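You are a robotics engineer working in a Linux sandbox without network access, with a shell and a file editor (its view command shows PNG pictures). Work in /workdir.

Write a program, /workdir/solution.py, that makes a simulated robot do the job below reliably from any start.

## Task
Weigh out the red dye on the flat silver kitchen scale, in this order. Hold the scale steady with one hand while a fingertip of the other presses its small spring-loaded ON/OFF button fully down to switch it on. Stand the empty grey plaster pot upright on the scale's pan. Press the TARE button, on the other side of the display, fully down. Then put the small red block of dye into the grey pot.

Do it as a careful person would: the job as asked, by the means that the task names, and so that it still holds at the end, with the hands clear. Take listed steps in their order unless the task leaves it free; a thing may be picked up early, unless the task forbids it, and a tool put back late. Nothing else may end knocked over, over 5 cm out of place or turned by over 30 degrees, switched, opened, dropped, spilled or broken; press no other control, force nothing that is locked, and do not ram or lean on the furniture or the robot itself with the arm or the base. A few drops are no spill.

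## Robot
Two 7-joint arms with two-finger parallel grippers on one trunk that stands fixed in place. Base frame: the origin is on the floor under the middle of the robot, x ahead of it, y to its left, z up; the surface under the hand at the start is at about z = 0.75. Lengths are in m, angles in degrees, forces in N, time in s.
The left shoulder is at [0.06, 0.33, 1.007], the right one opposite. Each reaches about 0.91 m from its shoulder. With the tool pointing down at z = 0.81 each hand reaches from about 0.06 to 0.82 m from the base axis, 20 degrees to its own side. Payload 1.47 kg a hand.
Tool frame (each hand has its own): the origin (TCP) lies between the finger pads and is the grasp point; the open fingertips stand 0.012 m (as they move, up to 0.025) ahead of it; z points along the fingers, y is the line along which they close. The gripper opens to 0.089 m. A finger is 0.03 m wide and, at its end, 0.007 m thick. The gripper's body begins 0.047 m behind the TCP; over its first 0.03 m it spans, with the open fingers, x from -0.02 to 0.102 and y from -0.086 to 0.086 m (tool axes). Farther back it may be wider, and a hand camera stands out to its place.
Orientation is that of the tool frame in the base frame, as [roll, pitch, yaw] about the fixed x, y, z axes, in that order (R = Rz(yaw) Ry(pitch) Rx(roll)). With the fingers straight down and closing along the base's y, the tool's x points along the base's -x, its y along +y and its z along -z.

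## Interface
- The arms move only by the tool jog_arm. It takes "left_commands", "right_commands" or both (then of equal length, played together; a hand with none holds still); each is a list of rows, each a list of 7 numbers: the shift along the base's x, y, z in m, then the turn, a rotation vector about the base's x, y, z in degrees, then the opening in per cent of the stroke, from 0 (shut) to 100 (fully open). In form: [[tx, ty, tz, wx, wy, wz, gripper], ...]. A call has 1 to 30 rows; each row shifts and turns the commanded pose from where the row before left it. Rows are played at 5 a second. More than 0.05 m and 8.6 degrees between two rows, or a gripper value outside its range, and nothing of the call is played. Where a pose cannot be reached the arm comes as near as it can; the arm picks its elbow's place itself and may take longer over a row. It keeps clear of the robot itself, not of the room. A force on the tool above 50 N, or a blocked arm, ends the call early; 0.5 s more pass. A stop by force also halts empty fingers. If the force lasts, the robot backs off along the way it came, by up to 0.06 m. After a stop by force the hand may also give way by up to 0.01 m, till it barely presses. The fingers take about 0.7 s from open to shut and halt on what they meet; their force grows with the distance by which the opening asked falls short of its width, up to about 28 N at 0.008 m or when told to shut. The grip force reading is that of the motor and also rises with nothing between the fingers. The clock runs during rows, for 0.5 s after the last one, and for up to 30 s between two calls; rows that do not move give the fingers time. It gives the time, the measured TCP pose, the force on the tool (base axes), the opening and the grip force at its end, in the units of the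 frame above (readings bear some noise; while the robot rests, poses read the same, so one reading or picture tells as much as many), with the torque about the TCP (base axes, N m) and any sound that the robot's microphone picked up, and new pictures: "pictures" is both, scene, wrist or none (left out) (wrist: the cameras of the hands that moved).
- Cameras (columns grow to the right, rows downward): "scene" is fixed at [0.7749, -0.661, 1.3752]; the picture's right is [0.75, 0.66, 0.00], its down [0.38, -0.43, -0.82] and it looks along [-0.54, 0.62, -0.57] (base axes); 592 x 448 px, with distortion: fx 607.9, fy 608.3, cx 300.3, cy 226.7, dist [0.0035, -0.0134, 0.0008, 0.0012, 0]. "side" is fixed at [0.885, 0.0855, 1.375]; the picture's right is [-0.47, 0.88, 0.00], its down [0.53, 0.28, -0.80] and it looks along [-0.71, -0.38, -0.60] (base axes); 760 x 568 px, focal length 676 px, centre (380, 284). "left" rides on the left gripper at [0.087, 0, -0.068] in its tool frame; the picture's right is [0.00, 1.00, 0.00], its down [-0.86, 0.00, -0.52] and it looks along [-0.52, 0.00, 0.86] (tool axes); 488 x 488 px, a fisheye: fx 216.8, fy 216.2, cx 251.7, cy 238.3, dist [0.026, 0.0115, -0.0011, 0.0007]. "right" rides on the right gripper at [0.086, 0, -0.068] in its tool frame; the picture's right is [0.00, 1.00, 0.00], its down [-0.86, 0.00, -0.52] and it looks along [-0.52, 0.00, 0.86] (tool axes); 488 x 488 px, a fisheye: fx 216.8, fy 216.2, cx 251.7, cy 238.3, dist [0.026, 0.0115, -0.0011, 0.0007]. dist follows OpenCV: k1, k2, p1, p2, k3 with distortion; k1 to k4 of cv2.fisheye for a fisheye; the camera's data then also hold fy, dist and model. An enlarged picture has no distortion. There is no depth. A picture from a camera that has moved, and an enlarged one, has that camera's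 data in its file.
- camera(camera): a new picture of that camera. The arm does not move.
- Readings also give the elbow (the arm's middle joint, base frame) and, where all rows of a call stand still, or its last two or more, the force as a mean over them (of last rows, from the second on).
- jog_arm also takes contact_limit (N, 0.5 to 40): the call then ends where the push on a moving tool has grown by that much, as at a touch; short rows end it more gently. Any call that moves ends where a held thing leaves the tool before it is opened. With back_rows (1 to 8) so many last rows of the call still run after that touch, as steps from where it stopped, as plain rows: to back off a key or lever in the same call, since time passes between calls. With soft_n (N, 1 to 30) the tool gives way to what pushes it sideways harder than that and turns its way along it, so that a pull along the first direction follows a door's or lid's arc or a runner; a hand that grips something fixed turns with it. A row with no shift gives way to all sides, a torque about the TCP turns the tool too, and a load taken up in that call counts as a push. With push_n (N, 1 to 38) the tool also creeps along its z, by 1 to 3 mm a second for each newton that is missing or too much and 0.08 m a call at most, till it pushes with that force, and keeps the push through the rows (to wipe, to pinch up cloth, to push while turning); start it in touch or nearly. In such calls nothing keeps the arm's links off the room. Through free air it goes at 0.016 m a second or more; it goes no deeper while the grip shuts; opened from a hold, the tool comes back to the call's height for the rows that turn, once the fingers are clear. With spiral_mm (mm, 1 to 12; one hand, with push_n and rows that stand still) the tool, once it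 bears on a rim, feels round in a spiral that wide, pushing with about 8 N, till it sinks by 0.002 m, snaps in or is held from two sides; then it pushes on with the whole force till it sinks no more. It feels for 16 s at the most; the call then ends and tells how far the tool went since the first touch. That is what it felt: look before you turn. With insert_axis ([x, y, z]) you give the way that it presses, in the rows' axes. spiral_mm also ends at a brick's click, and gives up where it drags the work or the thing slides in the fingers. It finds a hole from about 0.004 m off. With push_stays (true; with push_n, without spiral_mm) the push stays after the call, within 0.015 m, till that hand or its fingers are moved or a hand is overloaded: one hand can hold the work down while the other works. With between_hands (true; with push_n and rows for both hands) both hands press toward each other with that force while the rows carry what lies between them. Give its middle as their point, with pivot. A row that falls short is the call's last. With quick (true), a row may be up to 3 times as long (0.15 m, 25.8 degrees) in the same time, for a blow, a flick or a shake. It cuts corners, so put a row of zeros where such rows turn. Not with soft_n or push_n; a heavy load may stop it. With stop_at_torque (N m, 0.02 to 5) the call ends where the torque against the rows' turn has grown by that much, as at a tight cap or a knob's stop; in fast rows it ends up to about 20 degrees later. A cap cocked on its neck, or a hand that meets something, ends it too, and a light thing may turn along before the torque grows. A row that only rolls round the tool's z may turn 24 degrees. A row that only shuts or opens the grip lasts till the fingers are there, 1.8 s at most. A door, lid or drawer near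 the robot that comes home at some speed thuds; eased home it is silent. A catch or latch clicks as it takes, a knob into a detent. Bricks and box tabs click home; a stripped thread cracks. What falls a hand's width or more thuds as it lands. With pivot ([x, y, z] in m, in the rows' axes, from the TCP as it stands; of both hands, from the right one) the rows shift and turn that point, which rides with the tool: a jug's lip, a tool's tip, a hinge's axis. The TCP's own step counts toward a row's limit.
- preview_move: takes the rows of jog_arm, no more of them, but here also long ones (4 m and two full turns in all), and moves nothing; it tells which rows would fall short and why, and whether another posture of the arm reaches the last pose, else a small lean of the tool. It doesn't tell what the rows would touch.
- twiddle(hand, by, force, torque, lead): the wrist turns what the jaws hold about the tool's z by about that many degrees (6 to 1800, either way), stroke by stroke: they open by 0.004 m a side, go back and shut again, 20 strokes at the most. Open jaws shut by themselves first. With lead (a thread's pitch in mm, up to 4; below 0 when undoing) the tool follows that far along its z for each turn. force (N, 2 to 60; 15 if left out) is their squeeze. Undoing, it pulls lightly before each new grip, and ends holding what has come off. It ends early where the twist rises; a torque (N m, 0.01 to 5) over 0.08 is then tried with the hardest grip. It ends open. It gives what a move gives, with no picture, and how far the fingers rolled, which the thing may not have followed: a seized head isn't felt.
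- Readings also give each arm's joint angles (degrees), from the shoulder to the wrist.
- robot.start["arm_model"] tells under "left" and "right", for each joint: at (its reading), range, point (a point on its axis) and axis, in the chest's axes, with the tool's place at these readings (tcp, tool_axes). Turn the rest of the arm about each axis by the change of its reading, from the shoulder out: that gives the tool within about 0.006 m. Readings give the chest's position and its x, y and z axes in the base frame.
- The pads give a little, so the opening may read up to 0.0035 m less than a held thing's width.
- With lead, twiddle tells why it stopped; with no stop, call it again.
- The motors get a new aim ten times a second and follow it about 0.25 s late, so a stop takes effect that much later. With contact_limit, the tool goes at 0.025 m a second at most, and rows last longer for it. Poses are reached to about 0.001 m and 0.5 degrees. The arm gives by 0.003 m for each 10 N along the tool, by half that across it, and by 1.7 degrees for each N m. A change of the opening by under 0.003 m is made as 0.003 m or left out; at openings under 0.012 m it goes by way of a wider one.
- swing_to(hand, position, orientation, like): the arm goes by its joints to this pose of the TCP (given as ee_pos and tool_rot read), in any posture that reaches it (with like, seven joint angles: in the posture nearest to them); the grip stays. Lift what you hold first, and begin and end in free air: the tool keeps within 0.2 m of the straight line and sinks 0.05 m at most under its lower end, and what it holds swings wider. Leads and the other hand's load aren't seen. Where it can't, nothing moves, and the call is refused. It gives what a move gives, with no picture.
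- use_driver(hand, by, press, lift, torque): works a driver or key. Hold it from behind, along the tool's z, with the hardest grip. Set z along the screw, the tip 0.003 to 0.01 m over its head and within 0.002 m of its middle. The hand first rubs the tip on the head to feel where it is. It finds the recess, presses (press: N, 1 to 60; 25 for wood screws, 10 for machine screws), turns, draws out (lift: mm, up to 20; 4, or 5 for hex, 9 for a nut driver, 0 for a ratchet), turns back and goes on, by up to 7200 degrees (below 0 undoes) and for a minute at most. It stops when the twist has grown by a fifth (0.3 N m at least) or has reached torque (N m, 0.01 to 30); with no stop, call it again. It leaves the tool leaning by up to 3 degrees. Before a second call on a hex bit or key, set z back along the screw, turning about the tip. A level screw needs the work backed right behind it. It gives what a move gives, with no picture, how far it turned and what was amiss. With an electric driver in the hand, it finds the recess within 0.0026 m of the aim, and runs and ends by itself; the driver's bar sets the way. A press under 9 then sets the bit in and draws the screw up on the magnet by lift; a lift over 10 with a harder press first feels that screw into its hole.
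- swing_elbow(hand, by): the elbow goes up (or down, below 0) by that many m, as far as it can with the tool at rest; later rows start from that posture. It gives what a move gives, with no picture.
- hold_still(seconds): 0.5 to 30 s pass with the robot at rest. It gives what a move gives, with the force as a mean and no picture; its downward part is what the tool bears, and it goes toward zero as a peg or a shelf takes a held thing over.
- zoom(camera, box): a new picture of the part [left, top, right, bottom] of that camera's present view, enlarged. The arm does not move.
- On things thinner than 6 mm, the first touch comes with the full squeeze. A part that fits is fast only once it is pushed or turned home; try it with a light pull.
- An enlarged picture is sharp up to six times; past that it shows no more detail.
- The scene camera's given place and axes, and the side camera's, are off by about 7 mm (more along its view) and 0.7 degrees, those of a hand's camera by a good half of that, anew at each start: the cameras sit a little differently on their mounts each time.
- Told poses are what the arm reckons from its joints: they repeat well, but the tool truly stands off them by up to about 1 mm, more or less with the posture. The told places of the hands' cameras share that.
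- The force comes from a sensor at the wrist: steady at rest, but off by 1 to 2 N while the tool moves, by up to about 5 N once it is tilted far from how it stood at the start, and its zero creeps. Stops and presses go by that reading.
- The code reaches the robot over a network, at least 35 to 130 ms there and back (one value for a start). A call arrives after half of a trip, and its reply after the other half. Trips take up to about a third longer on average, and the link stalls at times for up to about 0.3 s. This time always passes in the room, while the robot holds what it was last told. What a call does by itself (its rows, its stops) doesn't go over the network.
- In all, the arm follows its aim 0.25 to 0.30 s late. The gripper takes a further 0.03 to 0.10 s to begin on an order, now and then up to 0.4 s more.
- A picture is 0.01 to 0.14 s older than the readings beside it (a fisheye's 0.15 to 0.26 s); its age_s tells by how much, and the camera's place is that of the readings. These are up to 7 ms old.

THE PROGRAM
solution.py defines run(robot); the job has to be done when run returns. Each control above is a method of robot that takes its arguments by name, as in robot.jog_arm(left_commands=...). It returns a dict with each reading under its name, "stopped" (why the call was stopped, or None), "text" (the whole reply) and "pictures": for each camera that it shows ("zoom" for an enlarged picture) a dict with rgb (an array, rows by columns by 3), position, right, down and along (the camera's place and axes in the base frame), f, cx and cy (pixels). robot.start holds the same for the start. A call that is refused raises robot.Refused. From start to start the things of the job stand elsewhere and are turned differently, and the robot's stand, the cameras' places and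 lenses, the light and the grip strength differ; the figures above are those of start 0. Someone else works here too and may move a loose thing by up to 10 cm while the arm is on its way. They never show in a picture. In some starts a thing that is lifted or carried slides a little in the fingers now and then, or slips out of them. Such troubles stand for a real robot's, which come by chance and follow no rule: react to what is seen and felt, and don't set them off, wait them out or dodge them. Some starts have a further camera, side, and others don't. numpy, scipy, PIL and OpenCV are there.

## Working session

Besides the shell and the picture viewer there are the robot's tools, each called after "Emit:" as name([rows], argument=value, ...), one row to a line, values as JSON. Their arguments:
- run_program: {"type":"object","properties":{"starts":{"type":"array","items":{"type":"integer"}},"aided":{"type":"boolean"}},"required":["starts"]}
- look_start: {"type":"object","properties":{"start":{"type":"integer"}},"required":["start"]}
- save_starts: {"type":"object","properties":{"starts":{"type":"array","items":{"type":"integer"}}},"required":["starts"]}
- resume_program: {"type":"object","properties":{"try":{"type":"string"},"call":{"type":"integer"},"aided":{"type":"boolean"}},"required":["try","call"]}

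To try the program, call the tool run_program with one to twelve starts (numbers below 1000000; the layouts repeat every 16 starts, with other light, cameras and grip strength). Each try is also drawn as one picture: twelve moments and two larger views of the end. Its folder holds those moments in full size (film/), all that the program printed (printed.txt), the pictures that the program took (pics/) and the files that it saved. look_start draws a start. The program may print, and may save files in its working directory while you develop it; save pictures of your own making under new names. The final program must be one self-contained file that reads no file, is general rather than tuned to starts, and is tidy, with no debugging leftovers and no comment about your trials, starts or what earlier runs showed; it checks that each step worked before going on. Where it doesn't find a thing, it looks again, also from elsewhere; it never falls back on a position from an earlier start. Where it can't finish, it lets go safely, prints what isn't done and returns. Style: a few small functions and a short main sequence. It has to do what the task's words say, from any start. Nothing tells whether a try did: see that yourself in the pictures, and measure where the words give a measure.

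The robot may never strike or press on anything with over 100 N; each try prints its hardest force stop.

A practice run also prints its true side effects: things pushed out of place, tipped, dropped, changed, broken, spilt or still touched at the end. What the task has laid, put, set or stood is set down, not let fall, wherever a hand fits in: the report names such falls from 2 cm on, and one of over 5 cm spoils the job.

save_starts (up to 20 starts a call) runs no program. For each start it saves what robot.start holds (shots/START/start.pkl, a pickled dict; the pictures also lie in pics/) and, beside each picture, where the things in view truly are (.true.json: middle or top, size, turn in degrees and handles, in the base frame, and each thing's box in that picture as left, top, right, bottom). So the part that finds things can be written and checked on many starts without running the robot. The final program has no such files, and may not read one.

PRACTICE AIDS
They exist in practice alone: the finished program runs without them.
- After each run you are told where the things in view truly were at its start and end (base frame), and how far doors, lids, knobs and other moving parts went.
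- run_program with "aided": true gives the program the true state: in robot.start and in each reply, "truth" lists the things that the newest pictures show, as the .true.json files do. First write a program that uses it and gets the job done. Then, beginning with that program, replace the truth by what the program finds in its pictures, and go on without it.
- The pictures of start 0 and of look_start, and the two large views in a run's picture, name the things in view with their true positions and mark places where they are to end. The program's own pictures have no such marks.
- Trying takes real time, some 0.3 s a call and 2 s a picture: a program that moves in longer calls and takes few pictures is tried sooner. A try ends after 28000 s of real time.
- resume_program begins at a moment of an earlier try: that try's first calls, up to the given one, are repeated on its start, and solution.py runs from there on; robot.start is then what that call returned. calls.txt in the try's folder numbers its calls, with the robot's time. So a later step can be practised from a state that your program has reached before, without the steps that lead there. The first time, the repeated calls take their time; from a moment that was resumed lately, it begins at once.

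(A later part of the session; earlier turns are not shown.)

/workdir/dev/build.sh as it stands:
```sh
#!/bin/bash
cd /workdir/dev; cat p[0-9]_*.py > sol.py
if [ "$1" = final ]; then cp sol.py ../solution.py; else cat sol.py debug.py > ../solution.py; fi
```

```bash
cd /workdir/dev; cat p2_vis.py p3_find.py
```

```text
# ---------------------------------------------------------------- seeing

def level_grid(centre, half, step, yaw=0.0):
    """Points of a level patch round centre; columns run along its x and rows along its y."""
    u, v = np.meshgrid(*(step * np.arange(-round(h / step), round(h / step) + 1) for h in half))
    return centre + np.stack([u, v, 0 * u], -1) @ turn(yaw).T


class View:
    """A picture that can be read at points of the base frame, with the robot masked out.
    Its tones are brightness, green over red and blue over green, as logarithms less the table's."""

    def __init__(self, picture, spheres, table_tone):
        self.camera = picture
        self.rgb = cv2.GaussianBlur(picture["rgb"].astype(np.float32), (0, 0), 0.6)
        red, green, blue = np.log(self.rgb + 10).transpose(2, 0, 1)
        self.tones = np.dstack([green, green - red, blue - green]) - table_tone
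        self.valid = np.ones(self.rgb.shape[:2], np.float32)
        if picture.get("model") == "fisheye":
            rows, columns = np.indices(self.valid.shape)
            down, right = (rows - picture["cy"]) / picture["f"], (columns - picture["cx"]) / picture["f"]
            self.valid[(down > 0.5) | (np.hypot(down, right) > 1.12)] = 0
        ball = Rotation.create_group("I").apply([0.2, 0.4, 0.9])
        for centre, radius in spheres:
            if (centre - picture["position"]) @ picture["along"] > 1.3 * radius:
                outline = self.pixels(centre + 1.3 * radius * ball).astype(np.int32)
                cv2.fillConvexPoly(self.valid, cv2.convexHull(outline), 0)

    def table_tone(self):
        """The usual tone of the light pixels at the table's level in front of the robot."""
        grid = level_grid(np.array([0.55, 0, TABLE]), (0.35, 0.5), 0.005)
        samples = self.read(self.tones, grid)[self.read(self.valid, grid) > 0.99]
        if not len(samples):
            samples = self.tones.reshape(-1, 3)
        return np.median(samples[samples[:, 0] > np.percentile(samples[:, 0], 85) - 0.3], 0)

    def pixels(self, points):
        camera, k = self.camera, self.camera.get("dist")
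        x, y, z = ((points - camera["position"]) @ camera[axis] for axis in ("right", "down", "along"))
        if camera.get("model") == "fisheye":
            r = np.hypot(x, y) + 1e-9
            t = np.arctan2(r, z)
            gain = t * np.polyval([*k[::-1], 1], t * t) / r
            a, b = x * gain, y * gain
        else:
            a, b = x / np.maximum(z, 0.01), y / np.maximum(z, 0.01)
            if k is not None:
                r2 = np.minimum(a * a + b * b, 1.0)
                gain = np.polyval([k[4], k[1], k[0], 1], r2) + 2 * (k[2] * b + k[3] * a)
                a, b = a * gain + k[3] * r2, b * gain + k[2] * r2
        return np.stack([camera["f"] * a + camera["cx"], camera.get("fy", camera["f"]) * b + camera["cy"]], -1)

    def read(self, image, grid):
        return cv2.remap(image, self.pixels(grid).astype(np.float32), None, cv2.INTER_LINEAR)


def edge_directions(image, floor):
    """Each pixel's edge direction as a vector at twice its angle, fading where edges are weak."""
    dy, dx = np.gradient(np.atleast_3d(image), axis=(0, 1))
    xx, yy, xy = (cv2.GaussianBlur(p.mean(2), (0, 0), 0.7) for p in (dx * dx, dy * dy, dx * dy))
    return np.dstack([xx - yy, 2 * xy]) / (xx + yy + floor ** 2)[..., None]


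def steel_paint(light, green, blue):
    return ramp(green - blue, 0.01, 0.05) * ramp(blue, -0.7, -0.5) * ramp(green, -0.55, -0.4)


def plaster_paint(light, green, blue):
    return (ramp(light, -0.15, -0.35) * ramp(light, -2.0, -1.5) * ramp(blue, -0.08, -0.02)
            * ramp(blue, 0.3, 0.2) * ramp(green, -0.3, -0.18))


def dye_paint(light, green, blue):
    return ramp(green, -0.25, -0.6) * ramp(blue - 0.3 * green, -0.15, -0.05)


@dataclass
class Shape:
    """A flat pattern: outlines as (middle, half sizes, corner radius, weight), and a function
    that tells how like a pixel is to the paint inside the first of them."""
    outlines: list
    paint: object

    def template(self, yaw, step):
        reach = np.hypot(*self.outlines[0][1]) + 0.008
        u, v = Thing(np.zeros(3), yaw).local(level_grid(np.zeros(3), (reach, reach), step))
        distances = [box_distance(u - at[0], v - at[1], half, corner) for at, half, corner, _ in self.outlines]
        edges = 0
        for distance, (*_, weight) in zip(distances, self.outlines):
            band = np.exp(-(distance / step) ** 2)
            edges = edges + edge_directions(distance, 1e-6) * (weight * band / band.sum())[..., None]
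        inside, around = distances[0] < 0, np.abs(distances[0] - 0.006) < 0.006
        return np.dstack([edges, inside / inside.sum() - 0.5 * around / around.sum()]).astype(np.float32)

    def features(self, view, grid):
        seen = cv2.erode(view.read(view.valid, grid), np.ones((5, 5)))
        edges = edge_directions(np.log(view.read(view.rgb, grid) + 20), 0.025)
        paint = self.paint(*view.read(view.tones, grid).transpose(2, 0, 1))
        return np.dstack([edges, 0.5 * paint]) * seen[..., None], seen


SCALE_SHAPE = Shape([((0, 0), SCALE_HALF, 0.02, 0.5), (DISPLAY, DISPLAY_HALF, 0, 0.3),
                     (POWER, BUTTON_HALF, 0.002, 0.1), (TARE, BUTTON_HALF, 0.002, 0.1)], steel_paint)
POT_SHAPE = Shape([((0, 0), (r, r), r, 0.5) for r in (POT_RADIUS, POT_RADIUS - POT_WALL)], plaster_paint)


def score_maps(views, shape, centre, half, step, yaws):
    """For each yaw, how well the shape fits all the views at every point of a level patch."""
    templates = [shape.template(yaw, step) for yaw in yaws]
    size = len(templates[0]) - 1
    grid = level_grid(centre, np.add(half, size / 2 * step), step)
    features, seen = (sum(part) for part in zip(*(shape.features(view, grid) for view in views)))
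    features /= np.maximum(seen, max(1, len(views) / 2))[..., None]
    padded = [fft.next_fast_len(n) for n in seen.shape]
    spectrum = fft.rfft2(features, padded, (0, 1))
    maps = [fft.irfft2((spectrum * fft.rfft2(t, padded, (0, 1)).conj()).sum(2), padded) for t in templates]
    grid = grid[size // 2:-size // 2, size // 2:-size // 2]
    return np.array(maps)[:, :grid.shape[0], :grid.shape[1]], grid


def match(views, shape, centre, half, step, yaws):
    """The best fit of a shape at centre's height and within half of it."""
    scores, grid = score_maps(views, shape, centre, half, step, yaws)
    index, row, column = np.unravel_index(scores.argmax(), scores.shape)
    return Thing(grid[row, column], yaws[index], scores.max())


def camera_error(view, tcp, rot, width):
    """How far (tool frame) a hand camera sits from its told place, by the outline of the open fingers."""
    pad, back = width / 2, width / 2 + 0.0063
    edges = [((0.015, back, 0.011), (0.015, back, -0.004), (0, 1, 0)),
             ((0.015, pad + 0.0015, 0.012), (0.015, back - 0.001, 0.012), (0, 0, 1)),
             ((-0.015, pad, 0.006), (-0.015, pad, -0.02), (0, -1, 0))]
    points = np.array([np.linspace(a, b, 8) * (1, s, 1) for a, b, _ in edges for s in (1, -1)]).reshape(-1, 3)
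    outward = np.repeat([np.multiply(n, (1, s, 1)) for *_, n in edges for s in (1, -1)], 8, 0)
    shade, error = np.sqrt(view.rgb.mean(2)), np.zeros(3)
    for step in (0.001, 0.0002):
        errors = error + step * (np.indices((25,) * 3).reshape(3, -1).T - 12)
        outer, inner = (view.read(shade, tcp + (points + gap * outward - errors[:, None]) @ rot.T)
                        for gap in (0.0006, -0.0006))
        error = errors[(outer - inner).sum(1).argmax()]
    return error


def red_blocks(view, centre, half, step):
    """Red things of the block's size that stand on the level patch round centre."""
    grid = level_grid(centre, half, step)
    red = np.minimum(*(dye_paint(*view.read(view.tones, grid + z * UP).transpose(2, 0, 1)) for z in (0, BLOCK[2])))
    red *= view.read(view.valid, grid)
    blocks = []
    for outline in cv2.findContours(np.uint8(red > 0.5), cv2.RETR_EXTERNAL, cv2.CHAIN_APPROX_NONE)[0]:
        middle, sides, yaw = cv2.minAreaRect(outline)
        fill = cv2.contourArea(outline) / (sides[0] * sides[1] + 1e-6)
        misfit = np.hypot(*(step * (np.sort(sides)[::-1] + 0.5) - BLOCK[:2]))
        top = grid[0, 0] + [step * middle[0], step * middle[1], BLOCK[2]]
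        blocks.append(Thing(top, yaw + 90 * (sides[1] > sides[0]), fill * np.exp(-(misfit / 0.015) ** 2)))
    return [block for block in blocks if block.score > 0.2]


def find_scale(views, centre, half):
    top = np.r_[centre[:2], TABLE + SCALE_HEIGHT]
    rough = match(views, SCALE_SHAPE, top, half, 0.003, np.arange(0, 360, 5))
    yaws = rough.yaw + np.add.outer([0, 90, 180, 270], np.arange(-4, 5)).ravel()
    return match(views, SCALE_SHAPE, rough.top, (0.021, 0.021), 0.0015, yaws)


def find_pot(views, centre, half):
    """The pot's rim, whether it stands on the table, on the scale or half on it."""
    fits = []
    for lift in (0, SCALE_HEIGHT / 2, SCALE_HEIGHT):
        rough = match(views, POT_SHAPE, np.r_[centre[:2], TABLE + lift + POT_HEIGHT], half, 0.003, [0])
        fits.append(match(views, POT_SHAPE, rough.top, (0.008, 0.008), 0.001, [0]))
    return max(fits, key=lambda fit: fit.score)


def find_block(views, centre, half, scale):
    """The red block that most views agree on, on the table or on the scale."""
    blocks = [block for view in views for lift in (0, SCALE_HEIGHT)
              for block in red_blocks(view, np.r_[centre[:2], TABLE + lift], half, max(half) / 400)
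              if (box_distance(*scale.local(block.top), SCALE_HALF) - 0.005) * (1 if lift else -1) < 0.005]
    backed = [replace(block, score=sum(b.score for b in blocks if np.linalg.norm(b.top - block.top) < 0.017)
                      / max(1, len(views) / 2)) for block in blocks]
    return max(backed, key=lambda block: block.score, default=Thing(centre))


def digits_width(view, scale):
    """How wide the figures on the display are: 0 if it is blank, None if it can't be read."""
    grid = level_grid(scale.at(DISPLAY), np.subtract(DISPLAY_HALF, (0.002, 0.004)), 0.0004, scale.yaw)
    shade = view.read(view.rgb, grid)[..., 1]
    ground = cv2.morphologyEx(shade, cv2.MORPH_CLOSE, np.ones((1, 15)))
    if view.read(view.valid, grid).min() < 0.99 or ground.max() > 245 or ground.min() < 0.25 * ground.max():
        return None
    columns = np.flatnonzero((shade < 0.7 * ground).mean(0) > 0.15)
    return 0.0004 * np.ptp(columns) if len(columns) > 15 else 0.0


def red_inside(view, pot):
    """The area of red that shows through the pot's mouth."""
    grid = level_grid(pot.top, (POT_RADIUS, POT_RADIUS), 0.001)
    red = dye_paint(*view.read(view.tones, grid).transpose(2, 0, 1)) > 0.5
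    return 1e-6 * (red & (np.hypot(*pot.local(grid)) < POT_RADIUS - POT_WALL)).sum()


def bare_table(view):
    """For each pixel, the angle to the nearest one that shows anything but bare table."""
    light, green, blue = cv2.GaussianBlur(view.tones, (0, 0), 1.0).transpose(2, 0, 1)
    shade = np.minimum(light, 0)
    thin = cv2.morphologyEx(light, cv2.MORPH_BLACKHAT, np.ones((9, 9)))
    bare = ((light > -0.8) & (thin < 0.06 - 0.1 * shade) & (np.abs(green - 0.25 * shade) < 0.12)
            & (np.abs(blue - 0.18 * shade - 0.03) < 0.09) & (view.valid > 0))
    bare[[0, -1]] = bare[:, [0, -1]] = False
    return cv2.distanceTransform(np.uint8(bare), cv2.DIST_L2, 3) / view.camera["f"]


class Clutter:
    """Heights of what stands on the table: all space that no view shows to be empty."""
    CELL = 0.008

    def __init__(self, views, things):
        self.grid = level_grid(np.array([0.55, 0, TABLE]), (0.44, 0.72), self.CELL)
        levels = np.arange(0, 0.4, self.CELL)
        space = self.grid + levels[levels < 0.2, None, None, None] * UP
        points = space.reshape(-1, *space.shape[2:])
        empty = np.zeros(points.shape[:2], bool)
        for view in views:
            gap = view.read(bare_table(view), points) * np.linalg.norm(points - view.camera["position"], axis=-1)
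            empty |= gap > (0.008 if view.camera.get("model") == "fisheye" else 0.018)
        empty = empty.reshape(space.shape[:3])
        outline = max(cv2.findContours(np.uint8(empty[0]), cv2.RETR_EXTERNAL, cv2.CHAIN_APPROX_SIMPLE)[0],
                      key=cv2.contourArea)
        table = cv2.fillConvexPoly(np.zeros(empty[0].shape, np.uint8), cv2.convexHull(outline), 1)
        standing = (cv2.erode(table, np.ones((5, 5))) > 0) & ~empty[0]
        for name, thing in things.items():
            standing &= box_distance(*thing.local(self.grid), *FOOTPRINTS[name]) > 0.022
        self.heights = self.CELL * (empty.cumsum(0) <= 2).sum(0) * standing
        self.heights[self.heights > 0.14] = CLUTTER_HEIGHT
        self.distances = ndimage.distance_transform_edt(levels[:, None, None] >= self.heights, self.CELL)

    def distance(self, points):
        cells = np.moveaxis((points - self.grid[0, 0])[..., ::-1] / self.CELL, -1, 0)
        return ndimage.map_coordinates(self.distances, cells, order=1, cval=1.0)
```

```bash
cd /workdir/dev; cat p4_rig.py p5_plan.py
```

```text
# ---------------------------------------------------------------- driving the robot

class Rig:
    """The robot's controls together with its latest readings."""

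    def __init__(self, robot):
        self.robot, self.state = robot, robot.start
        self.cameras = list(robot.start["pictures"])
        self.arms = {hand: Arm(robot.start, hand) for hand in HANDS}
        self.openings = {hand: self.width(hand) for hand in HANDS}
        self.parks = {hand: self.lookout(hand, (0.42, 0.45 * side)) for hand, side in HANDS.items()}
        self.camera_errors, self.table_tones = {}, {}
        for camera, picture in robot.start["pictures"].items():
            view = self.view(camera, picture)
            self.table_tones[camera] = view.table_tone()
            if camera in HANDS:
                self.camera_errors[camera] = camera_error(view, *self.pose(camera), self.width(camera))

    def pose(self, hand):
        rot = Rotation.from_euler("xyz", self.state[hand + "_tool_rot"], degrees=True)
        return np.array(self.state[hand + "_ee_pos"]), rot.as_matrix()

    def joints(self, hand):
        return np.radians(self.state[hand + "_joint angles"])

    def width(self, hand):
        return self.state[hand + "_gripper_width"]

    def holds(self, hand):
        return self.openings[hand] == 0 and self.width(hand) > 0.003

    def lookout(self, hand, spot):
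        """A posture high above the spot, with the hand's camera on its outer side."""
        arm = self.arms[hand]
        tcp = arm.overhead(np.r_[spot, 0]) + 0.05 * UP
        return arm.solve(tcp[None], pointing_down([70 * arm.side]))[0][0]

    def view(self, camera, picture=None):
        picture = dict(picture or self.robot.camera(camera=camera)["pictures"][camera])
        if camera in self.camera_errors:
            picture["position"] = picture["position"] + self.pose(camera)[1] @ self.camera_errors[camera]
        spheres = []
        for hand in HANDS.keys() - {camera}:
            centres, radii = self.arms[hand].spheres(self.joints(hand)[None], self.width(hand))
            spheres += zip(centres[0], radii)
        return View(picture, spheres, self.table_tones.get(camera, 0.0))

    def close_up(self, camera, point, radius):
        """An enlarged view of what lies round the point, or None if that is hidden."""
        view = self.view(camera)
        if view.read(view.valid, point[None, None]).min() < 0.99:
            return None
        pixels = view.pixels(level_grid(point, (radius, radius), radius)).reshape(-1, 2)
        box = np.clip([pixels.min(0), pixels.max(0)], 0, view.valid.shape[::-1]).astype(int)
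        return self.view(camera, self.robot.zoom(camera=camera, box=box.ravel().tolist())["pictures"]["zoom"])

    def jog(self, hand, steps, **options):
        """Play rows with the opening last asked for; tells whether they ran to their end."""
        percent = min(100.0, 100 * self.openings[hand] / STROKE)
        for first in range(0, len(steps), 30):
            rows = [[*map(float, step), percent] for step in steps[first:first + 30]]
            self.state = self.robot.jog_arm(**{hand + "_commands": rows}, **options)
            if self.state["stopped"]:
                return False
        return True

    def glide(self, hand, poses, speed=0.15, **options):
        """Go straight from pose to pose (place, axes)."""
        steps, start = [], self.pose(hand)
        for end in poses:
            step = np.r_[end[0] - start[0], Rotation.from_matrix(end[1] @ start[1].T).as_rotvec(degrees=True)]
            count = int(max(np.linalg.norm(step[:3]) * 5 / speed, np.linalg.norm(step[3:]) / 7)) + 1
            steps += [step / count] * count
            start = end
        return self.jog(hand, steps, **options)

    def feel(self, hand, tcp, speed=0.025):
        """Go to tcp, stopping at a touch; tells how far above tcp the tool is left."""
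        self.glide(hand, [(tcp, self.pose(hand)[1])], speed, contact_limit=TOUCH_N)
        return self.pose(hand)[0][2] - tcp[2]

    def push(self, hand, force, **options):
        """From free air, push along the fingers; tells by how much the push on them has grown."""
        along = self.pose(hand)[1][:, 2]
        idle = -along @ self.state[hand + "_ft_force"]
        self.jog(hand, np.zeros((10, 6)), push_n=float(max(1, force + idle)), **options)
        return -along @ self.state[hand + "_ft_force"] - idle

    def grip(self, hand, opening):
        if opening != self.openings[hand]:
            self.openings[hand] = opening
            self.jog(hand, np.zeros((2, 6)))

    def swing(self, hand, q):
        if np.abs(q - self.joints(hand)).max() < 0.03:
            return
        tcp, rot, _, _ = self.arms[hand].forward(q[None])
        angles = Rotation.from_matrix(rot[0]).as_euler("xyz", degrees=True)
        self.state = self.robot.swing_to(hand=hand, position=tcp[0].tolist(), orientation=angles.tolist(),
                                         like=np.degrees(q).tolist())
        if self.state["stopped"]:
            raise Stuck(f"the {hand} arm was stopped on its way")

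    def rise(self, hand, height, speed=0.08):
        tcp, rot = self.pose(hand)
        return self.glide(hand, [(tcp + height * UP, rot)], speed)

    def withdraw(self, hand):
        """Go straight up clear of the low things, and on to travelling height."""
        tcp, rot = self.pose(hand)
        if tcp[2] < TRAVEL_Z - 0.01:
            clear = tcp + max(0, TABLE + 0.13 - tcp[2]) * UP
            self.glide(hand, [(clear, rot), (self.arms[hand].overhead(tcp), rot)])

    def park(self, hand):
        self.withdraw(hand)
        self.swing(hand, self.parks[hand])


def other(hand):
    return "left" if hand == "right" else "right"


class Bench:
    """What is known of the table: the things of the job and the clutter round them."""
    MIDDLE, HALF = np.array([0.48, 0.0, TABLE]), (0.33, 0.55)
    SURE = {"scale": 0.45, "pot": 0.55, "block": 0.35}

    def __init__(self, rig):
        self.rig, self.things, self.clutter = rig, {}, None

    def locate(self, name, views, near=False):
        """Look for a thing all over the table, or near its last place; tells whether it is found."""
        area = (self.things[name].top, (0.14, 0.14)) if near else (self.MIDDLE, self.HALF)
        if name == "block":
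            found = find_block(views, *area, self.things["scale"])
        else:
            found = {"scale": find_scale, "pot": find_pot}[name](views, *area)
        if found.score > self.SURE[name]:
            self.things[name] = found
        return found.score > self.SURE[name]

    def views_above(self, spot):
        """Pictures from both hands, held to either side of the spot and then parked."""
        views = []
        for hand, side in HANDS.items():
            self.rig.swing(hand, self.rig.lookout(hand, np.add(spot, (0, 0.14 * side))))
            views.append(self.rig.view(hand))
            self.rig.park(hand)
        return views

    def survey(self, names, views=()):
        """Find the things and map the clutter, looking from more places until all are found."""
        for hand in HANDS:
            self.rig.park(hand)
        views = [*views, *map(self.rig.view, self.rig.cameras)]
        middle = self.things["scale"].top if self.locate("scale", views) else self.MIDDLE
        for offset in ((0.1, 0), (-0.05, -0.15), (0, 0.15)):
            views += self.views_above(middle[:2] + offset)
            missing = next((name for name in names if not self.locate(name, views)), None)
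            if not missing:
                self.clutter = self.clutter or Clutter(views, self.things)
                return
        raise Stuck(f"the {missing} is nowhere to be seen")

    def look_again(self, name, hand):
        """Find a thing anew. Tells whether the hand saw it from where it is; if not, it has left."""
        if self.locate(name, [self.rig.view(hand)], near=True):
            return True
        self.rig.withdraw(hand)
        if not self.locate(name, [self.rig.view(camera) for camera in self.rig.cameras]):
            self.survey([name])
        return False

    def display_readings(self, hand):
        """The width of the figures as each camera that can read them sees it, the hand's first."""
        scale = self.things["scale"]
        for camera in sorted(self.rig.cameras, key=lambda name: (name != hand, name in HANDS)):
            view = self.rig.close_up(camera, scale.at(DISPLAY), 0.09)
            if view:
                fit = match([view], SCALE_SHAPE, scale.top, (0.025, 0.025), 0.001, scale.yaw + np.arange(-2, 3))
                width = digits_width(view, fit) if fit.score > 0.35 else None
                if width is not None:
                    yield width


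# ---------------------------------------------------------------- planning

WORST_COST = 20


def squeeze(gaps, wanted):
    """The cost of each candidate's smallest gap: none at the wanted one, 10 where it closes."""
    return 10 * np.maximum(0, 1 - gaps.reshape(len(gaps), -1).min(1) / wanted) ** 2


def crowding(centres, radii, others, other_radii):
    """The cost of each candidate's spheres coming near a set of other spheres."""
    gaps = np.full(centres.shape[:-1], np.inf)
    for radius in np.unique(other_radii):
        distances = KDTree(others[..., other_radii == radius, :].reshape(-1, 3)).query(centres, distance_upper_bound=0.22)[0]
        gaps = np.minimum(gaps, distances - radius - radii)
    return squeeze(gaps, 0.04)


def path_cost(bench, hand, postures, opening, handled):
    """How tight each run of postures is. The fingers may come near the handled things."""
    rig = bench.rig
    arm, flat = rig.arms[hand], postures.reshape(-1, 7)
    centres, radii = arm.spheres(flat, opening)
    centres = centres.reshape(*postures.shape[:2], -1, 3)
    cost = squeeze(bench.clutter.distance(centres) - radii, 0.04)
    for name, thing in bench.things.items():
        beside = box_distance(*thing.local(centres), *FOOTPRINTS[name])
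        gaps = np.hypot(np.maximum(beside, 0), np.maximum(centres[..., 2] - thing.top[2], 0)) - radii
        cost += squeeze(gaps[..., 2 * len(FINGER_SPHERES) * (name in handled):], 0.008)
    cost += crowding(centres, radii, *rig.arms[other(hand)].spheres(rig.parks[other(hand)][None], STROKE))
    hand_end = 2 * len(FINGER_SPHERES) + len(HAND_SPHERES)
    from_column = np.linalg.norm((centres - arm.points[0])[..., :hand_end, :2], axis=-1) - radii[:hand_end]
    cost += squeeze(from_column - 0.08, 0.04)
    slack = np.degrees(np.minimum(postures - arm.low, arm.high - postures)) - (6, 6, 6, 0, 6, 6, 6)
    stretch = np.linalg.norm(centres[:, :, hand_end] - arm.points[0], axis=-1)
    return cost + squeeze(slack, 16) + squeeze(0.646 - stretch, 0.02)


@dataclass
class Reach:
    """A way for a hand to come down to a pose: its postures from there back to where it is now."""
    hand: str
    tcp: np.ndarray
    rot: np.ndarray
    opening: float
    postures: np.ndarray
    cost: float


def reaches(bench, hand, tcps, rots, opening, handled, costs=0.0):
    """The workable ways to these poses, best first."""
    arm, found = bench.rig.arms[hand], []
    for swivel in np.radians([0, -35, 35]):
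        q, solved = arm.solve(tcps, rots, swivel)
        down, reached = arm.trace(q, [tcps + HOVER * UP, arm.overhead(tcps)], [rots, rots])
        over = np.linspace(down[:, -1], bench.rig.joints(hand), 6, endpoint=False, axis=1)
        postures = np.concatenate([down[:, [0, 4, 5, 6, 7]], over], 1)
        lean = np.degrees(np.arccos(np.clip(-rots[:, 2, 2], -1, 1)))
        cost = (costs + path_cost(bench, hand, postures, opening, handled) + (lean / 20) ** 2
                + 0.5 * swivel ** 2 + 0.03 * np.abs(q - bench.rig.joints(hand))[:, 6])
        found += [Reach(hand, tcps[i], rots[i], opening, postures[i], cost[i])
                  for i in np.flatnonzero(solved & reached & (cost < WORST_COST))]
    return sorted(found, key=lambda reach: reach.cost)


def combinations(*choices):
    return [grid.ravel() for grid in np.meshgrid(*choices)]


def fingertip_reaches(bench, hand, spots, lift=0.0):
    """Ways to put the lowest point of the shut fingers on one of these spots of the scale."""
    leans = [np.zeros(3)] + [turn(way)[:, 0] * angle for angle in (12, 24) for way in range(0, 360, 45)]
    spot, lean, yaw = combinations(range(len(spots)), range(len(leans)), range(0, 360, 30))
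    rots = Rotation.from_rotvec(np.array(leans)[lean], degrees=True).as_matrix() @ pointing_down(yaw)
    lowest = np.c_[np.clip(-rots[:, 2, :2] / 0.05, -1, 1) * TIP_HALF, np.full(len(rots), FINGERTIP)]
    targets = np.array([bench.things["scale"].at(each, lift) for each in spots])[spot]
    return reaches(bench, hand, targets - (rots @ lowest[..., None])[..., 0], rots, 0.0, ["scale"])


def plan_press(bench, button):
    return best(reach for hand in HANDS for reach in fingertip_reaches(bench, hand, [button], BUTTON_HEIGHT))


def plan_hold_and_press(bench, button):
    """A hold on the scale's margin and a press on the button that leave each other room."""
    spots = [(-0.058, 0.072), (0, 0.076), (0.058, 0.072), (-0.066, 0.015), (0.066, 0.015)]
    pair, least = None, WORST_COST
    for hand in HANDS:
        holds = fingertip_reaches(bench, other(hand), spots)[:1500]
        presses = fingertip_reaches(bench, hand, [button], BUTTON_HEIGHT)[:150]
        if not holds:
            continue
        centres, radii = bench.rig.arms[other(hand)].spheres(np.array([hold.postures[0] for hold in holds]), 0)
        for press in presses:
            if press.cost + holds[0].cost > least - 0.1:
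                break
            costs = crowding(centres, radii, *bench.rig.arms[hand].spheres(press.postures, 0))
            costs += [press.cost + hold.cost for hold in holds]
            if costs.min() < least:
                pair, least = (holds[costs.argmin()], press), costs.min()
    if not pair:
        raise Stuck("there is no room for both hands at the scale")
    return pair


def best(options):
    options = [option for option in options if option.cost < WORST_COST]
    if not options:
        raise Stuck("no clear way leads there")
    return min(options, key=lambda option: option.cost)


def pot_grasps(bench, hand):
    """The pot is wider than the jaws open, so they pinch its wall."""
    yaw, side, pitch = combinations(range(0, 360, 20), (-1, 1), (0, -12, 12, -24, 24))
    rots = pointing_down(yaw, pitch)
    wall = bench.things["pot"].top + rots[:, :, 1] * side[:, None] * (POT_RADIUS - POT_WALL / 2 - 0.001)
    return reaches(bench, hand, wall - 0.017 * UP - 0.01 * rots[:, :, 2], rots, 0.036, ["pot"])


def block_grasps(bench, hand):
    """Across the block's short side, which leaves the fingers more room in the pot, or else its long one."""
    block = bench.things["block"]
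    yaw, pitch = combinations((0, 90, 180, 270), (0, -8, 8, -15, 15, -22, 22))
    rots = pointing_down(block.yaw + yaw, pitch)
    tips = block.top + np.outer(0.004 - BLOCK[2] + TIP_HALF[0] * np.abs(rots[:, 2, 0]), UP)
    handled = ["block"] + ["scale"] * (block.top[2] > TABLE + BLOCK[2] + SCALE_HEIGHT / 2).item()
    return reaches(bench, hand, tips - FINGERTIP * rots[:, :, 2], rots, 0.052, handled, 6.0 * (yaw % 180 > 0))


def pot_routes(bench, foot):
    """Ways for the pot's foot to the pan, with their costs: low, and if possible not over a button."""
    scale = bench.things["scale"]
    end = scale.at(PAN, 0.028)
    start = np.r_[foot[:2], end[2]]
    for via in ((start + end) / 2, scale.at((-0.135, -0.055), 0.028), scale.at((0.135, -0.055), 0.028)):
        line = np.r_[np.linspace(start, via, 20), np.linspace(via, end, 20)]
        gap = min(np.linalg.norm((line - scale.at(button))[:, :2], axis=1).min() for button in (POWER, TARE))
        detour = np.linalg.norm(np.diff(line, axis=0), axis=1).sum() - np.linalg.norm(end - start)
        yield np.array([start, via, end, scale.at(PAN)]), 3 * detour + ramp(gap, 0.06, 0.045)


def block_routes(bench, foot):
    """The way for the block's foot into the pot: low until it has to pass over the rim."""
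    rim = bench.things["pot"].top
    away = (foot - rim) * (1 - UP)
    near = rim + away * min(1, 0.1 / (np.linalg.norm(away) + 1e-6))
    low = max(foot[2], TABLE + SCALE_HEIGHT + 0.025)
    yield np.array([np.r_[foot[:2], low], np.r_[near[:2], low], near + 0.025 * UP, rim + 0.025 * UP,
                    rim - (POT_HEIGHT - POT_FLOOR) * UP]), 0.0


@dataclass
class Load:
    """A thing to carry: how to grasp it, the thing it goes to, by which routes, and whether the
    hand had better stand upright there."""
    name: str
    height: float
    radius: float
    grasps: object
    goal: str
    routes: object
    upright: bool


POT_LOAD = Load("pot", POT_HEIGHT, 0.05, pot_grasps, "scale", pot_routes, False)
BLOCK_LOAD = Load("block", BLOCK[2], 0.022, block_grasps, "pot", block_routes, True)


@dataclass
class Carry:
    """Tool poses that take a held thing to its goal; at the last one it is set down."""
    poses: list
    cost: float


def plan_carry(bench, hand, q, load, foot):
    """The best carry from posture q of a load whose foot is at this point of the tool frame."""
    arm, options = bench.rig.arms[hand], []
    tcp, rot = (part[0] for part in arm.forward(q[None])[:2])
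    yaw, pitch = np.degrees([np.arctan2(rot[1, 0], rot[0, 0]), np.arcsin(rot[2, 0])])
    swing, righting = combinations(range(-150, 151, 25), (0, 0.5, 1) if load.upright else (0,))
    for route, route_cost in load.routes(bench, tcp + rot @ foot):
        gone = np.r_[0, np.linalg.norm(np.diff(route[:, :2], axis=0), axis=1).cumsum() + 1e-6]
        rots = [pointing_down(yaw + part * swing, pitch * (1 - part * righting)) for part in gone / gone[-1]]
        tcps = [point - axes @ foot for point, axes in zip(route, rots)]
        postures, reached = arm.trace(np.tile(q, (len(swing), 1)), tcps + [tcps[-2], arm.overhead(tcps[-1])],
                                      rots + 2 * rots[-1:])
        line = np.linspace(route[:-1], route[1:], 10) + load.height / 2 * UP
        cost = (route_cost + path_cost(bench, hand, postures, 0.03, list(FOOTPRINTS)) + 100 * ~reached
                + squeeze(bench.clutter.distance(line)[None] - load.radius, 0.02) + (swing / 150) ** 2
                + load.upright * (pitch * (1 - righting) / 8) ** 2)
        i = cost.argmin()
        options.append(Carry([(place[i], axes[i]) for place, axes in zip(tcps, rots)], cost[i]))
    return min(options, key=lambda carry: carry.cost)


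def foot_in_hand(bench, load, tcp, rot):
    return (bench.things[load.name].top - load.height * UP - tcp) @ rot


def plan_pick(bench, load):
    """The grasp, of either hand, that is best together with the carry that follows it."""
    options = []
    for grasp in sorted((g for hand in HANDS for g in load.grasps(bench, hand)), key=lambda g: g.cost)[:150]:
        if options and grasp.cost > min(option.cost for option in options) - 0.8:
            break
        foot = foot_in_hand(bench, load, grasp.tcp, grasp.rot)
        carry = plan_carry(bench, grasp.hand, grasp.postures[0], load, foot)
        options.append(replace(grasp, cost=grasp.cost + carry.cost))
    return best(options)
```

```bash
cd /workdir/dev; cat p6_job.py debug.py; cat tviews.py t7.py common.py mont.py
```

```text
# ---------------------------------------------------------------- the job

def come_above(bench, reach):
    rig = bench.rig
    rig.grip(reach.hand, reach.opening)
    rig.swing(reach.hand, reach.postures[5])
    if not rig.glide(reach.hand, [(reach.tcp + HOVER * UP, reach.rot)]):
        raise Stuck(f"the {reach.hand} arm met something on its way down")


def carried_along(pose, before, after, name):
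    """The pose moved as the thing has, or None if that is more than a small correction."""
    period = 180 if name == "block" else 360
    angle = (after.yaw - before.yaw + period / 2) % period - period / 2
    if np.linalg.norm((after.top - before.top)[:2]) > 0.015 or abs(angle) > 10:
        return None
    return after.top + turn(angle) @ (pose[0] - before.top), turn(angle) @ pose[1]


def aim(bench, reach, name, before):
    """Hover over the planned pose and look: the corrected pose, or None if the thing has moved."""
    come_above(bench, reach)
    if not bench.look_again(name, reach.hand):
        return None
    return carried_along((reach.tcp, reach.rot), before, bench.things[name], name)


def push_at(rig, hand, pose, force, **options):
    """Come down to just short of the pose and push; tells whether the push was felt there."""
    tcp, rot = pose
    short = tcp - 0.008 * rot[:, 2]
    rig.glide(hand, [(short + 0.04 * UP, rot)], 0.08)
    if rig.feel(hand, short) > 0.004:
        return False
    return rig.push(hand, force, **options) > 0.6 * force and abs(rig.pose(hand)[0][2] - tcp[2]) < 0.008


def press(rig, hand, pose):
    """Press a button fully down and let it go; tells whether it clicked under the full push."""
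    clicked = push_at(rig, hand, pose, PRESS_N) and "click" in str(rig.state.get("heard"))
    rig.withdraw(hand)
    return clicked


def display_agrees(bench, hand, expected, otherwise):
    """Whether some camera reads the display as expected; otherwise stands unless two read it wrong."""
    wrong = 0
    for width in bench.display_readings(hand):
        if expected(width):
            return True
        wrong += 1
    return otherwise and wrong < 2


def switch_on(bench):
    rig, scale = bench.rig, bench.things["scale"]
    for hand in HANDS:
        rig.park(hand)
    hold, finger = plan_hold_and_press(bench, POWER)
    pose, clicked = aim(bench, hold, "scale", scale), None
    if pose and push_at(rig, hold.hand, pose, HOLD_N, push_stays=True):
        come_above(bench, finger)
        bench.locate("scale", [rig.view(finger.hand)], near=True)
        pose = carried_along((finger.tcp, finger.rot), scale, bench.things["scale"], "scale")
        clicked = pose and press(rig, finger.hand, pose)
        rig.park(finger.hand)
    rig.withdraw(hold.hand)
    return clicked is not None and display_agrees(bench, hold.hand, lambda width: width > 0.015, clicked)


def tare(bench):
    rig = bench.rig
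    finger = plan_press(bench, TARE)
    rig.park(other(finger.hand))
    pose = aim(bench, finger, "scale", bench.things["scale"])
    if not pose:
        return False
    clicked = press(rig, finger.hand, pose)
    return display_agrees(bench, finger.hand, lambda width: 0.015 < width < 0.03, clicked)


def pick_up(bench, load):
    """Grasp the load; gives the hand that holds it, or None."""
    rig = bench.rig
    grasp = plan_pick(bench, load)
    hand = grasp.hand
    rig.park(other(hand))
    pose = aim(bench, grasp, load.name, bench.things[load.name])
    if not pose:
        return None
    rig.glide(hand, [(pose[0] + 0.05 * UP, pose[1])], 0.08)
    if rig.feel(hand, pose[0]) < 0.006:
        rig.grip(hand, 0.0)
        if rig.holds(hand):
            return hand
        rig.grip(hand, grasp.opening)
    rig.withdraw(hand)
    bench.look_again(load.name, hand)
    return None


def carry_over(bench, hand, load):
    """Bring the load above its goal; gives the pose that sets it down, or None if it has slipped out."""
    rig = bench.rig
    foot = foot_in_hand(bench, load, *rig.pose(hand))
    del bench.things[load.name]
    for _ in range(ATTEMPTS):
        goal = bench.things[load.goal]
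        *way, down = best([plan_carry(bench, hand, rig.joints(hand), load, foot)]).poses
        arrived = rig.glide(hand, way[:1], 0.05) and rig.glide(hand, way[1:], 0.1)
        if not rig.holds(hand):
            return None
        if not arrived:
            raise Stuck(f"the {load.name} met something on its way")
        if not bench.locate(load.goal, [rig.view(hand)], near=True):
            bench.locate(load.goal, [rig.view(camera) for camera in rig.cameras], near=True)
        pose = carried_along(down, goal, bench.things[load.goal], load.goal)
        if pose:
            rig.glide(hand, [(np.r_[pose[0][:2], way[-1][0][2]], pose[1])], 0.05)
            return pose if rig.holds(hand) else None
    raise Stuck(f"the {load.goal} does not stay in its place")


def set_down(rig, hand, pose, slack):
    """Lower the load until it bears on something, let go and draw the fingers out."""
    if rig.feel(hand, pose[0] + 0.02 * UP) < 0.003:
        rig.feel(hand, pose[0] - 0.008 * UP, 0.01)
    rig.grip(hand, rig.width(hand) + slack)
    rig.rise(hand, 0.05)
    rig.withdraw(hand)


def stand_pot(bench):
    rig = bench.rig
    hand = pick_up(bench, POT_LOAD)
    if not hand:
        return False
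    pose = carry_over(bench, hand, POT_LOAD)
    bench.things["pot"] = Thing(rig.pose(hand)[0])
    if pose:
        set_down(rig, hand, pose, 0.02)
    rig.withdraw(hand)
    bench.look_again("scale", hand)
    bench.look_again("pot", hand)
    return np.linalg.norm((bench.things["pot"].top - bench.things["scale"].at(PAN))[:2]) < 0.015


def add_dye(bench):
    rig = bench.rig
    hand = pick_up(bench, BLOCK_LOAD)
    if not hand:
        return False
    pose = carry_over(bench, hand, BLOCK_LOAD)
    bench.things["block"] = Thing(rig.pose(hand)[0])
    if pose:
        set_down(rig, hand, pose, 0.008)
    rig.withdraw(hand)
    bench.look_again("pot", hand)
    if red_inside(rig.view(hand), bench.things["pot"]) > 0.25 * BLOCK[0] * BLOCK[1]:
        return True
    bench.look_again("block", hand)
    return False


STEPS = [("switch the scale on", switch_on), ("stand the pot on the pan", stand_pot),
         ("press TARE", tare), ("put the dye into the pot", add_dye)]


def persist(bench, step):
    """Repeat a step until its own check passes."""
    for _ in range(2 * ATTEMPTS):
        done = step(bench)
        for hand in HANDS:
            bench.rig.withdraw(hand)
        if done:
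            return
    raise Stuck("it failed every time")


def hands_clear(rig):
    """Set down whatever is still held and take both hands away."""
    for hand in sorted(HANDS, key=lambda name: -rig.pose(name)[0][2]):
        if rig.holds(hand):
            tcp, rot = rig.pose(hand)
            set_down(rig, hand, (np.r_[tcp[:2], TABLE + FINGERTIP + 0.008], rot), 0.012)
        rig.park(hand)


def run(robot):
    rig = Rig(robot)
    bench, steps = Bench(rig), list(STEPS)
    try:
        bench.survey(list(FOOTPRINTS), [rig.view(*shot) for shot in robot.start["pictures"].items()])
        while steps:
            persist(bench, steps[0][1])
            steps.pop(0)
    except (Stuck, robot.Refused) as trouble:
        print(f"Not done: {', '.join(name for name, _ in steps)} ({trouble}).")
    hands_clear(rig)


# ======== development logging (not part of the final program)
import pickle as _pk, time as _time, sys as _sys
np.set_printoptions(precision=4, suppress=True, linewidth=200)
_LOG = {"views": [], "truth": {}, "locate": []}
_NAMES = {"scale": "kitchen scale", "pot": "candle pot", "block": "block of candle dye"}
class _Spy:
    def __init__(s, robot):
        s._r = robot; s.start = robot.start; s.Refused = robot.Refused; s._truth(robot.start)
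    def _truth(s, r):
        for t in r.get("truth") or []: _LOG["truth"][t["name"]] = t
    def __getattr__(s, name):
        def call(**k):
            r = getattr(s._r, name)(**k); s._truth(r)
            if name in ("jog_arm", "swing_to"):
                h = k.get("hand") or ("left" if "left_commands" in k else "right")
                f = _sys._getframe(1); st = []
                while f and len(st) < 4: st.append(f.f_code.co_name); f = f.f_back
                st = [x for x in st if x not in ("jog", "w")]
                print("   ", r["time_s"], "<".join(st[:3]), h[0], r[h + "_ee_pos"], "F", r[h + "_ft_force"], "w", r[h + "_gripper_width"], np.round(r[h + "_joint angles"]).astype(int).tolist(),
                      ("HEARD " + str(r["heard"])) if "heard" in r else "", ("STOP " + r["stopped"][11:80]) if r["stopped"] else "",
                      ("otherF " + str(r[other(h) + "_ft_force"])) if "push_n" in k else "",
                      ("LIKE-OFF %.0f" % np.abs(np.subtract(k["like"], r[h + "_joint angles"])).max()) if "like" in k and np.abs(np.subtract(k["like"], r[h + "_joint angles"])).max() > 2 else "")
            return r
        return call
def _wrap(owner, name, after):
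    ns = owner if isinstance(owner, dict) else None
    f = ns[name] if ns else getattr(owner, name)
    def w(*a, **k):
        t = _time.process_time(); r = f(*a, **k); after(r, _time.process_time() - t, *a, **k); return r
    if ns: ns[name] = w
    else: setattr(owner, name, w)
def _view(v, dt, rig, camera, picture=None):
    v.idx = len(_LOG["views"]); v.name = camera
    p = dict(v.camera)
    if camera in rig.camera_errors: p["position"] = p["position"] - rig.pose(camera)[1] @ rig.camera_errors[camera]
    _LOG["views"].append(dict(camera=camera, picture=p, state={k: x for k, x in rig.state.items() if k not in ("pictures", "truth")}, truth=dict(_LOG["truth"])))
_wrap(Rig, "view", _view)
def _found(name):
    def after(r, dt, views, *a):
        t = _LOG["truth"].get(_NAMES[name]); e = ""
        if t: e = "err %s yaw %.0f" % (np.round(1000 * (r.top - [*t["centre"][:2], t["foot_top_z"][1]]), 1), (r.yaw - t["yaw"] + 90) % 180 - 90 if name == "block" else (r.yaw - t["yaw"] + 180) % 360 - 180 if name == "scale" else 0)
        _LOG["locate"].append((name, [v.idx for v in views], a[:2], r.top, r.yaw, r.score))
        print("FOUND", name, [v.idx for v in views], r.top, "%.0f score %.2f" % (r.yaw, r.score), e, "(%.1fs)" % dt)
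    return after
for _n in _NAMES: _wrap(globals(), "find_" + _n, _found(_n))
def _reach(r):
    return "%s cost %.2f lean %.0f tcp %s q %s" % (r.hand, r.cost, np.degrees(np.arccos(min(1, -r.rot[2, 2]))), r.tcp, np.degrees(r.postures[0]).round().astype(int).tolist())
_wrap(globals(), "plan_hold_and_press", lambda r, dt, *a: print("PLAN hold", _reach(r[0]), "\nPLAN press", _reach(r[1]), "(%.1fs)" % dt))
_wrap(globals(), "plan_press", lambda r, dt, *a: print("PLAN tare", _reach(r), "(%.1fs)" % dt))
_wrap(globals(), "plan_pick", lambda r, dt, b, l: print("PLAN pick", l.name, _reach(r), "(%.1fs)" % dt))
_wrap(globals(), "digits_width", lambda r, dt, v, s: print("DISPLAY", v.idx, v.name, r, "fit %.2f" % s.score))
_wrap(globals(), "red_inside", lambda r, dt, v, s: print("RED", v.idx, r))
_wrap(globals(), "camera_error", lambda r, dt, *a: print("CAMERR", r))
def _step(n, f):
    def g(b):
        r = f(b); print("STEP", n, r); return r
    return n, g
STEPS = [_step(*s) for s in STEPS]
_run = run
def run(robot):
    try: _run(_Spy(robot))
    finally:
        _LOG["start"] = {k: v for k, v in robot.start.items()}
        _pk.dump(_LOG, open("log.pkl", "wb"))
from common import load,get
import numpy as np, sol, pickle, glob, time, types
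from sol import *
np.set_printoptions(precision=3,suppress=True,linewidth=200)
def mkrig(d): return Rig(types.SimpleNamespace(start=d))
def start_views(d,side=False,rig=None):
    rig=rig or mkrig(d)
    return {c:rig.view(c,p) for c,p in d['pictures'].items() if side or c!='side'}
def tr(s):
    th=[t for k in (s%16,s%16+16,s%16+32) for t in load(k)[1]]
    return [get(th,n) for n in('kitchen scale','candle pot','block of candle dye')]
def true_things(s):
    return {n:Thing(np.array([*t['centre'][:2],t['foot_top_z'][1]]),t['yaw']) for n,t in zip(FOOTPRINTS,tr(s))}
def talls(s):
    th=[t for k in range(s%16,76,16) for t in load(k)[1]]
    return np.unique([t['centre'][:2] for t in th if 'spike' in t['name'] or t['name'] in('cork','oil bottle')],axis=0)
def hmap(C,marks=(),k=3):
    im=cv2.applyColorMap(np.uint8(C.heights/0.24*255),cv2.COLORMAP_JET); im=cv2.resize(im,None,fx=k,fy=k,interpolation=cv2.INTER_NEAREST)
    for m in marks:
        u=((np.array(m[:2])-C.grid[0,0,:2])/C.CELL+0.5)*k; cv2.circle(im,(int(u[0]),int(u[1])),2,(255,255,255),-1)
    return im
class Log:
        s.L=pickle.load(open(path+'/log.pkl','rb')); s.rig=mkrig(s.L['start']); s.start=int(path.rstrip('/').split('start')[-1]); s.name=path.rstrip('/').split('/')[-1]
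    def view(s,i):
        v=s.L['views'][i]; s.rig.state=v['state']; return s.rig.view(v['camera'],v['picture'])
def logs(lo=0,hi=9999):
    for p in sorted(glob.glob('/workdir/runs/*/log.pkl')):
        if lo<=int(p.split('/')[-2].split('_')[0])<=hi: yield Log(p[:-8])
def rs(r): return "%s %.2f lean %.0f q %s" % (r.hand, r.cost, np.degrees(np.arccos(min(1, -r.rot[2, 2]))), np.degrees(r.postures[0]).round().astype(int).tolist())
from tviews import *
import sys
for s in map(int,sys.argv[1:]):
    d,_=load(s); rig=mkrig(d); b=Bench(rig); b.things=true_things(s)
    V=[v for k in (s,s+16,s+32) for v in start_views(load(k)[0]).values()]
    b.clutter=Clutter(V,b.things); rig.state=dict(d)
    for h in HANDS: rig.state[h+'_joint angles']=np.degrees(rig.parks[h])
    print('==',s)
    def T(n,f):
        t=time.time()
        try: r=f(); print('  ',n,*[rs(x) for x in (r if isinstance(r,tuple) else [r])],'%.1fs'%(time.time()-t))
        except Stuck as e: print('  ',n,'STUCK',e)
    T('pair',lambda:plan_hold_and_press(b,POWER)); T('pot',lambda:plan_pick(b,POT_LOAD))
    b.things['pot']=Thing(b.things['scale'].at(PAN,POT_HEIGHT))
    T('tare',lambda:plan_press(b,TARE)); T('block',lambda:plan_pick(b,BLOCK_LOAD))
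print(np.degrees(list(rig.parks.values())))
import pickle, json, glob, numpy as np, cv2
def load(s):
    d=pickle.load(open(f'/workdir/shots/{s}/start.pkl','rb'))
    things={}
    for f in glob.glob(f'/workdir/shots/{s}/pics/*.true.json'):
        for t in json.load(open(f))['things']:
            things[(t['name'],tuple(t.get('centre',t.get('top'))))]=t
    return d,list(things.values())
def get(th,n):
    for t in th:
        if t['name']==n: return t

def project(pic,P):
    P=np.asarray(P,float)
    d=P-pic['position']
    x,y,z=d@pic['right'],d@pic['down'],d@pic['along']
    k=pic.get('dist'); fx=pic['f']; fy=pic.get('fy',fx)
    if pic.get('model')=='fisheye':
        r=np.hypot(x,y)+1e-12; t=np.arctan2(r,z); t2=t*t
        s=t*(1+t2*(k[0]+t2*(k[1]+t2*(k[2]+t2*k[3]))))/r
        a,b=x*s,y*s
    else:
        z=np.maximum(z,1e-3); a,b=x/z,y/z
        if k is not None:
            r2=np.minimum(a*a+b*b,1.5); g=1+r2*(k[0]+r2*(k[1]+r2*k[4]))
            a,b=a*g+2*k[2]*a*b+k[3]*(r2+2*a*a),b*g+k[2]*(r2+2*b*b)+2*k[3]*a*b
    return np.stack([fx*a+pic['cx'],fy*b+pic['cy']],-1)
def sample(pic,P):
    uv=project(pic,P).astype(np.float32)
    return cv2.remap(pic['rgb'],uv[...,0],uv[...,1],cv2.INTER_LINEAR)
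def plane(c,yaw,z,hw,hh,res):
    u,v=np.meshgrid(np.arange(-hw,hw+1e-9,res),np.arange(hh,-hh-1e-9,-res))
    cs,sn=np.cos(np.radians(yaw)),np.sin(np.radians(yaw))
    return np.stack([c[0]+cs*u-sn*v,c[1]+sn*u+cs*v,u*0+z],-1)
def loadpic(f):
    p=json.load(open(f[:-4]+'.json'))
    p={k:(np.array(v) if isinstance(v,list) else v) for k,v in p.items()}
    p['rgb']=cv2.imread(f)[:,:,::-1].copy(); return p
import sys,cv2,numpy as np
def mont(files,out,cols=4,h=400):
    ims=[]
    for f in files:
        im=cv2.imread(f) if isinstance(f,str) else f
        im=cv2.resize(im,(int(im.shape[1]*h/im.shape[0]),h),interpolation=cv2.INTER_AREA)
        if isinstance(f,str): cv2.putText(im,f.split('/')[-1][:-4],(3,16),0,0.55,(0,255,0),2)
        ims.append(im)
    rows=[np.hstack(ims[i:i+cols]) for i in range(0,len(ims),cols)]
    W=max(r.shape[1] for r in rows)
    cv2.imwrite(out,np.vstack([np.pad(r,((0,0),(0,W-r.shape[1]),(0,0))) for r in rows]))
if __name__=='__main__': mont(sys.argv[3:],'/workdir/dev/a.png',int(sys.argv[1]),int(sys.argv[2]))
```

```bash
cd /workdir/dev; ./build.sh
```

```text
(no output)
```

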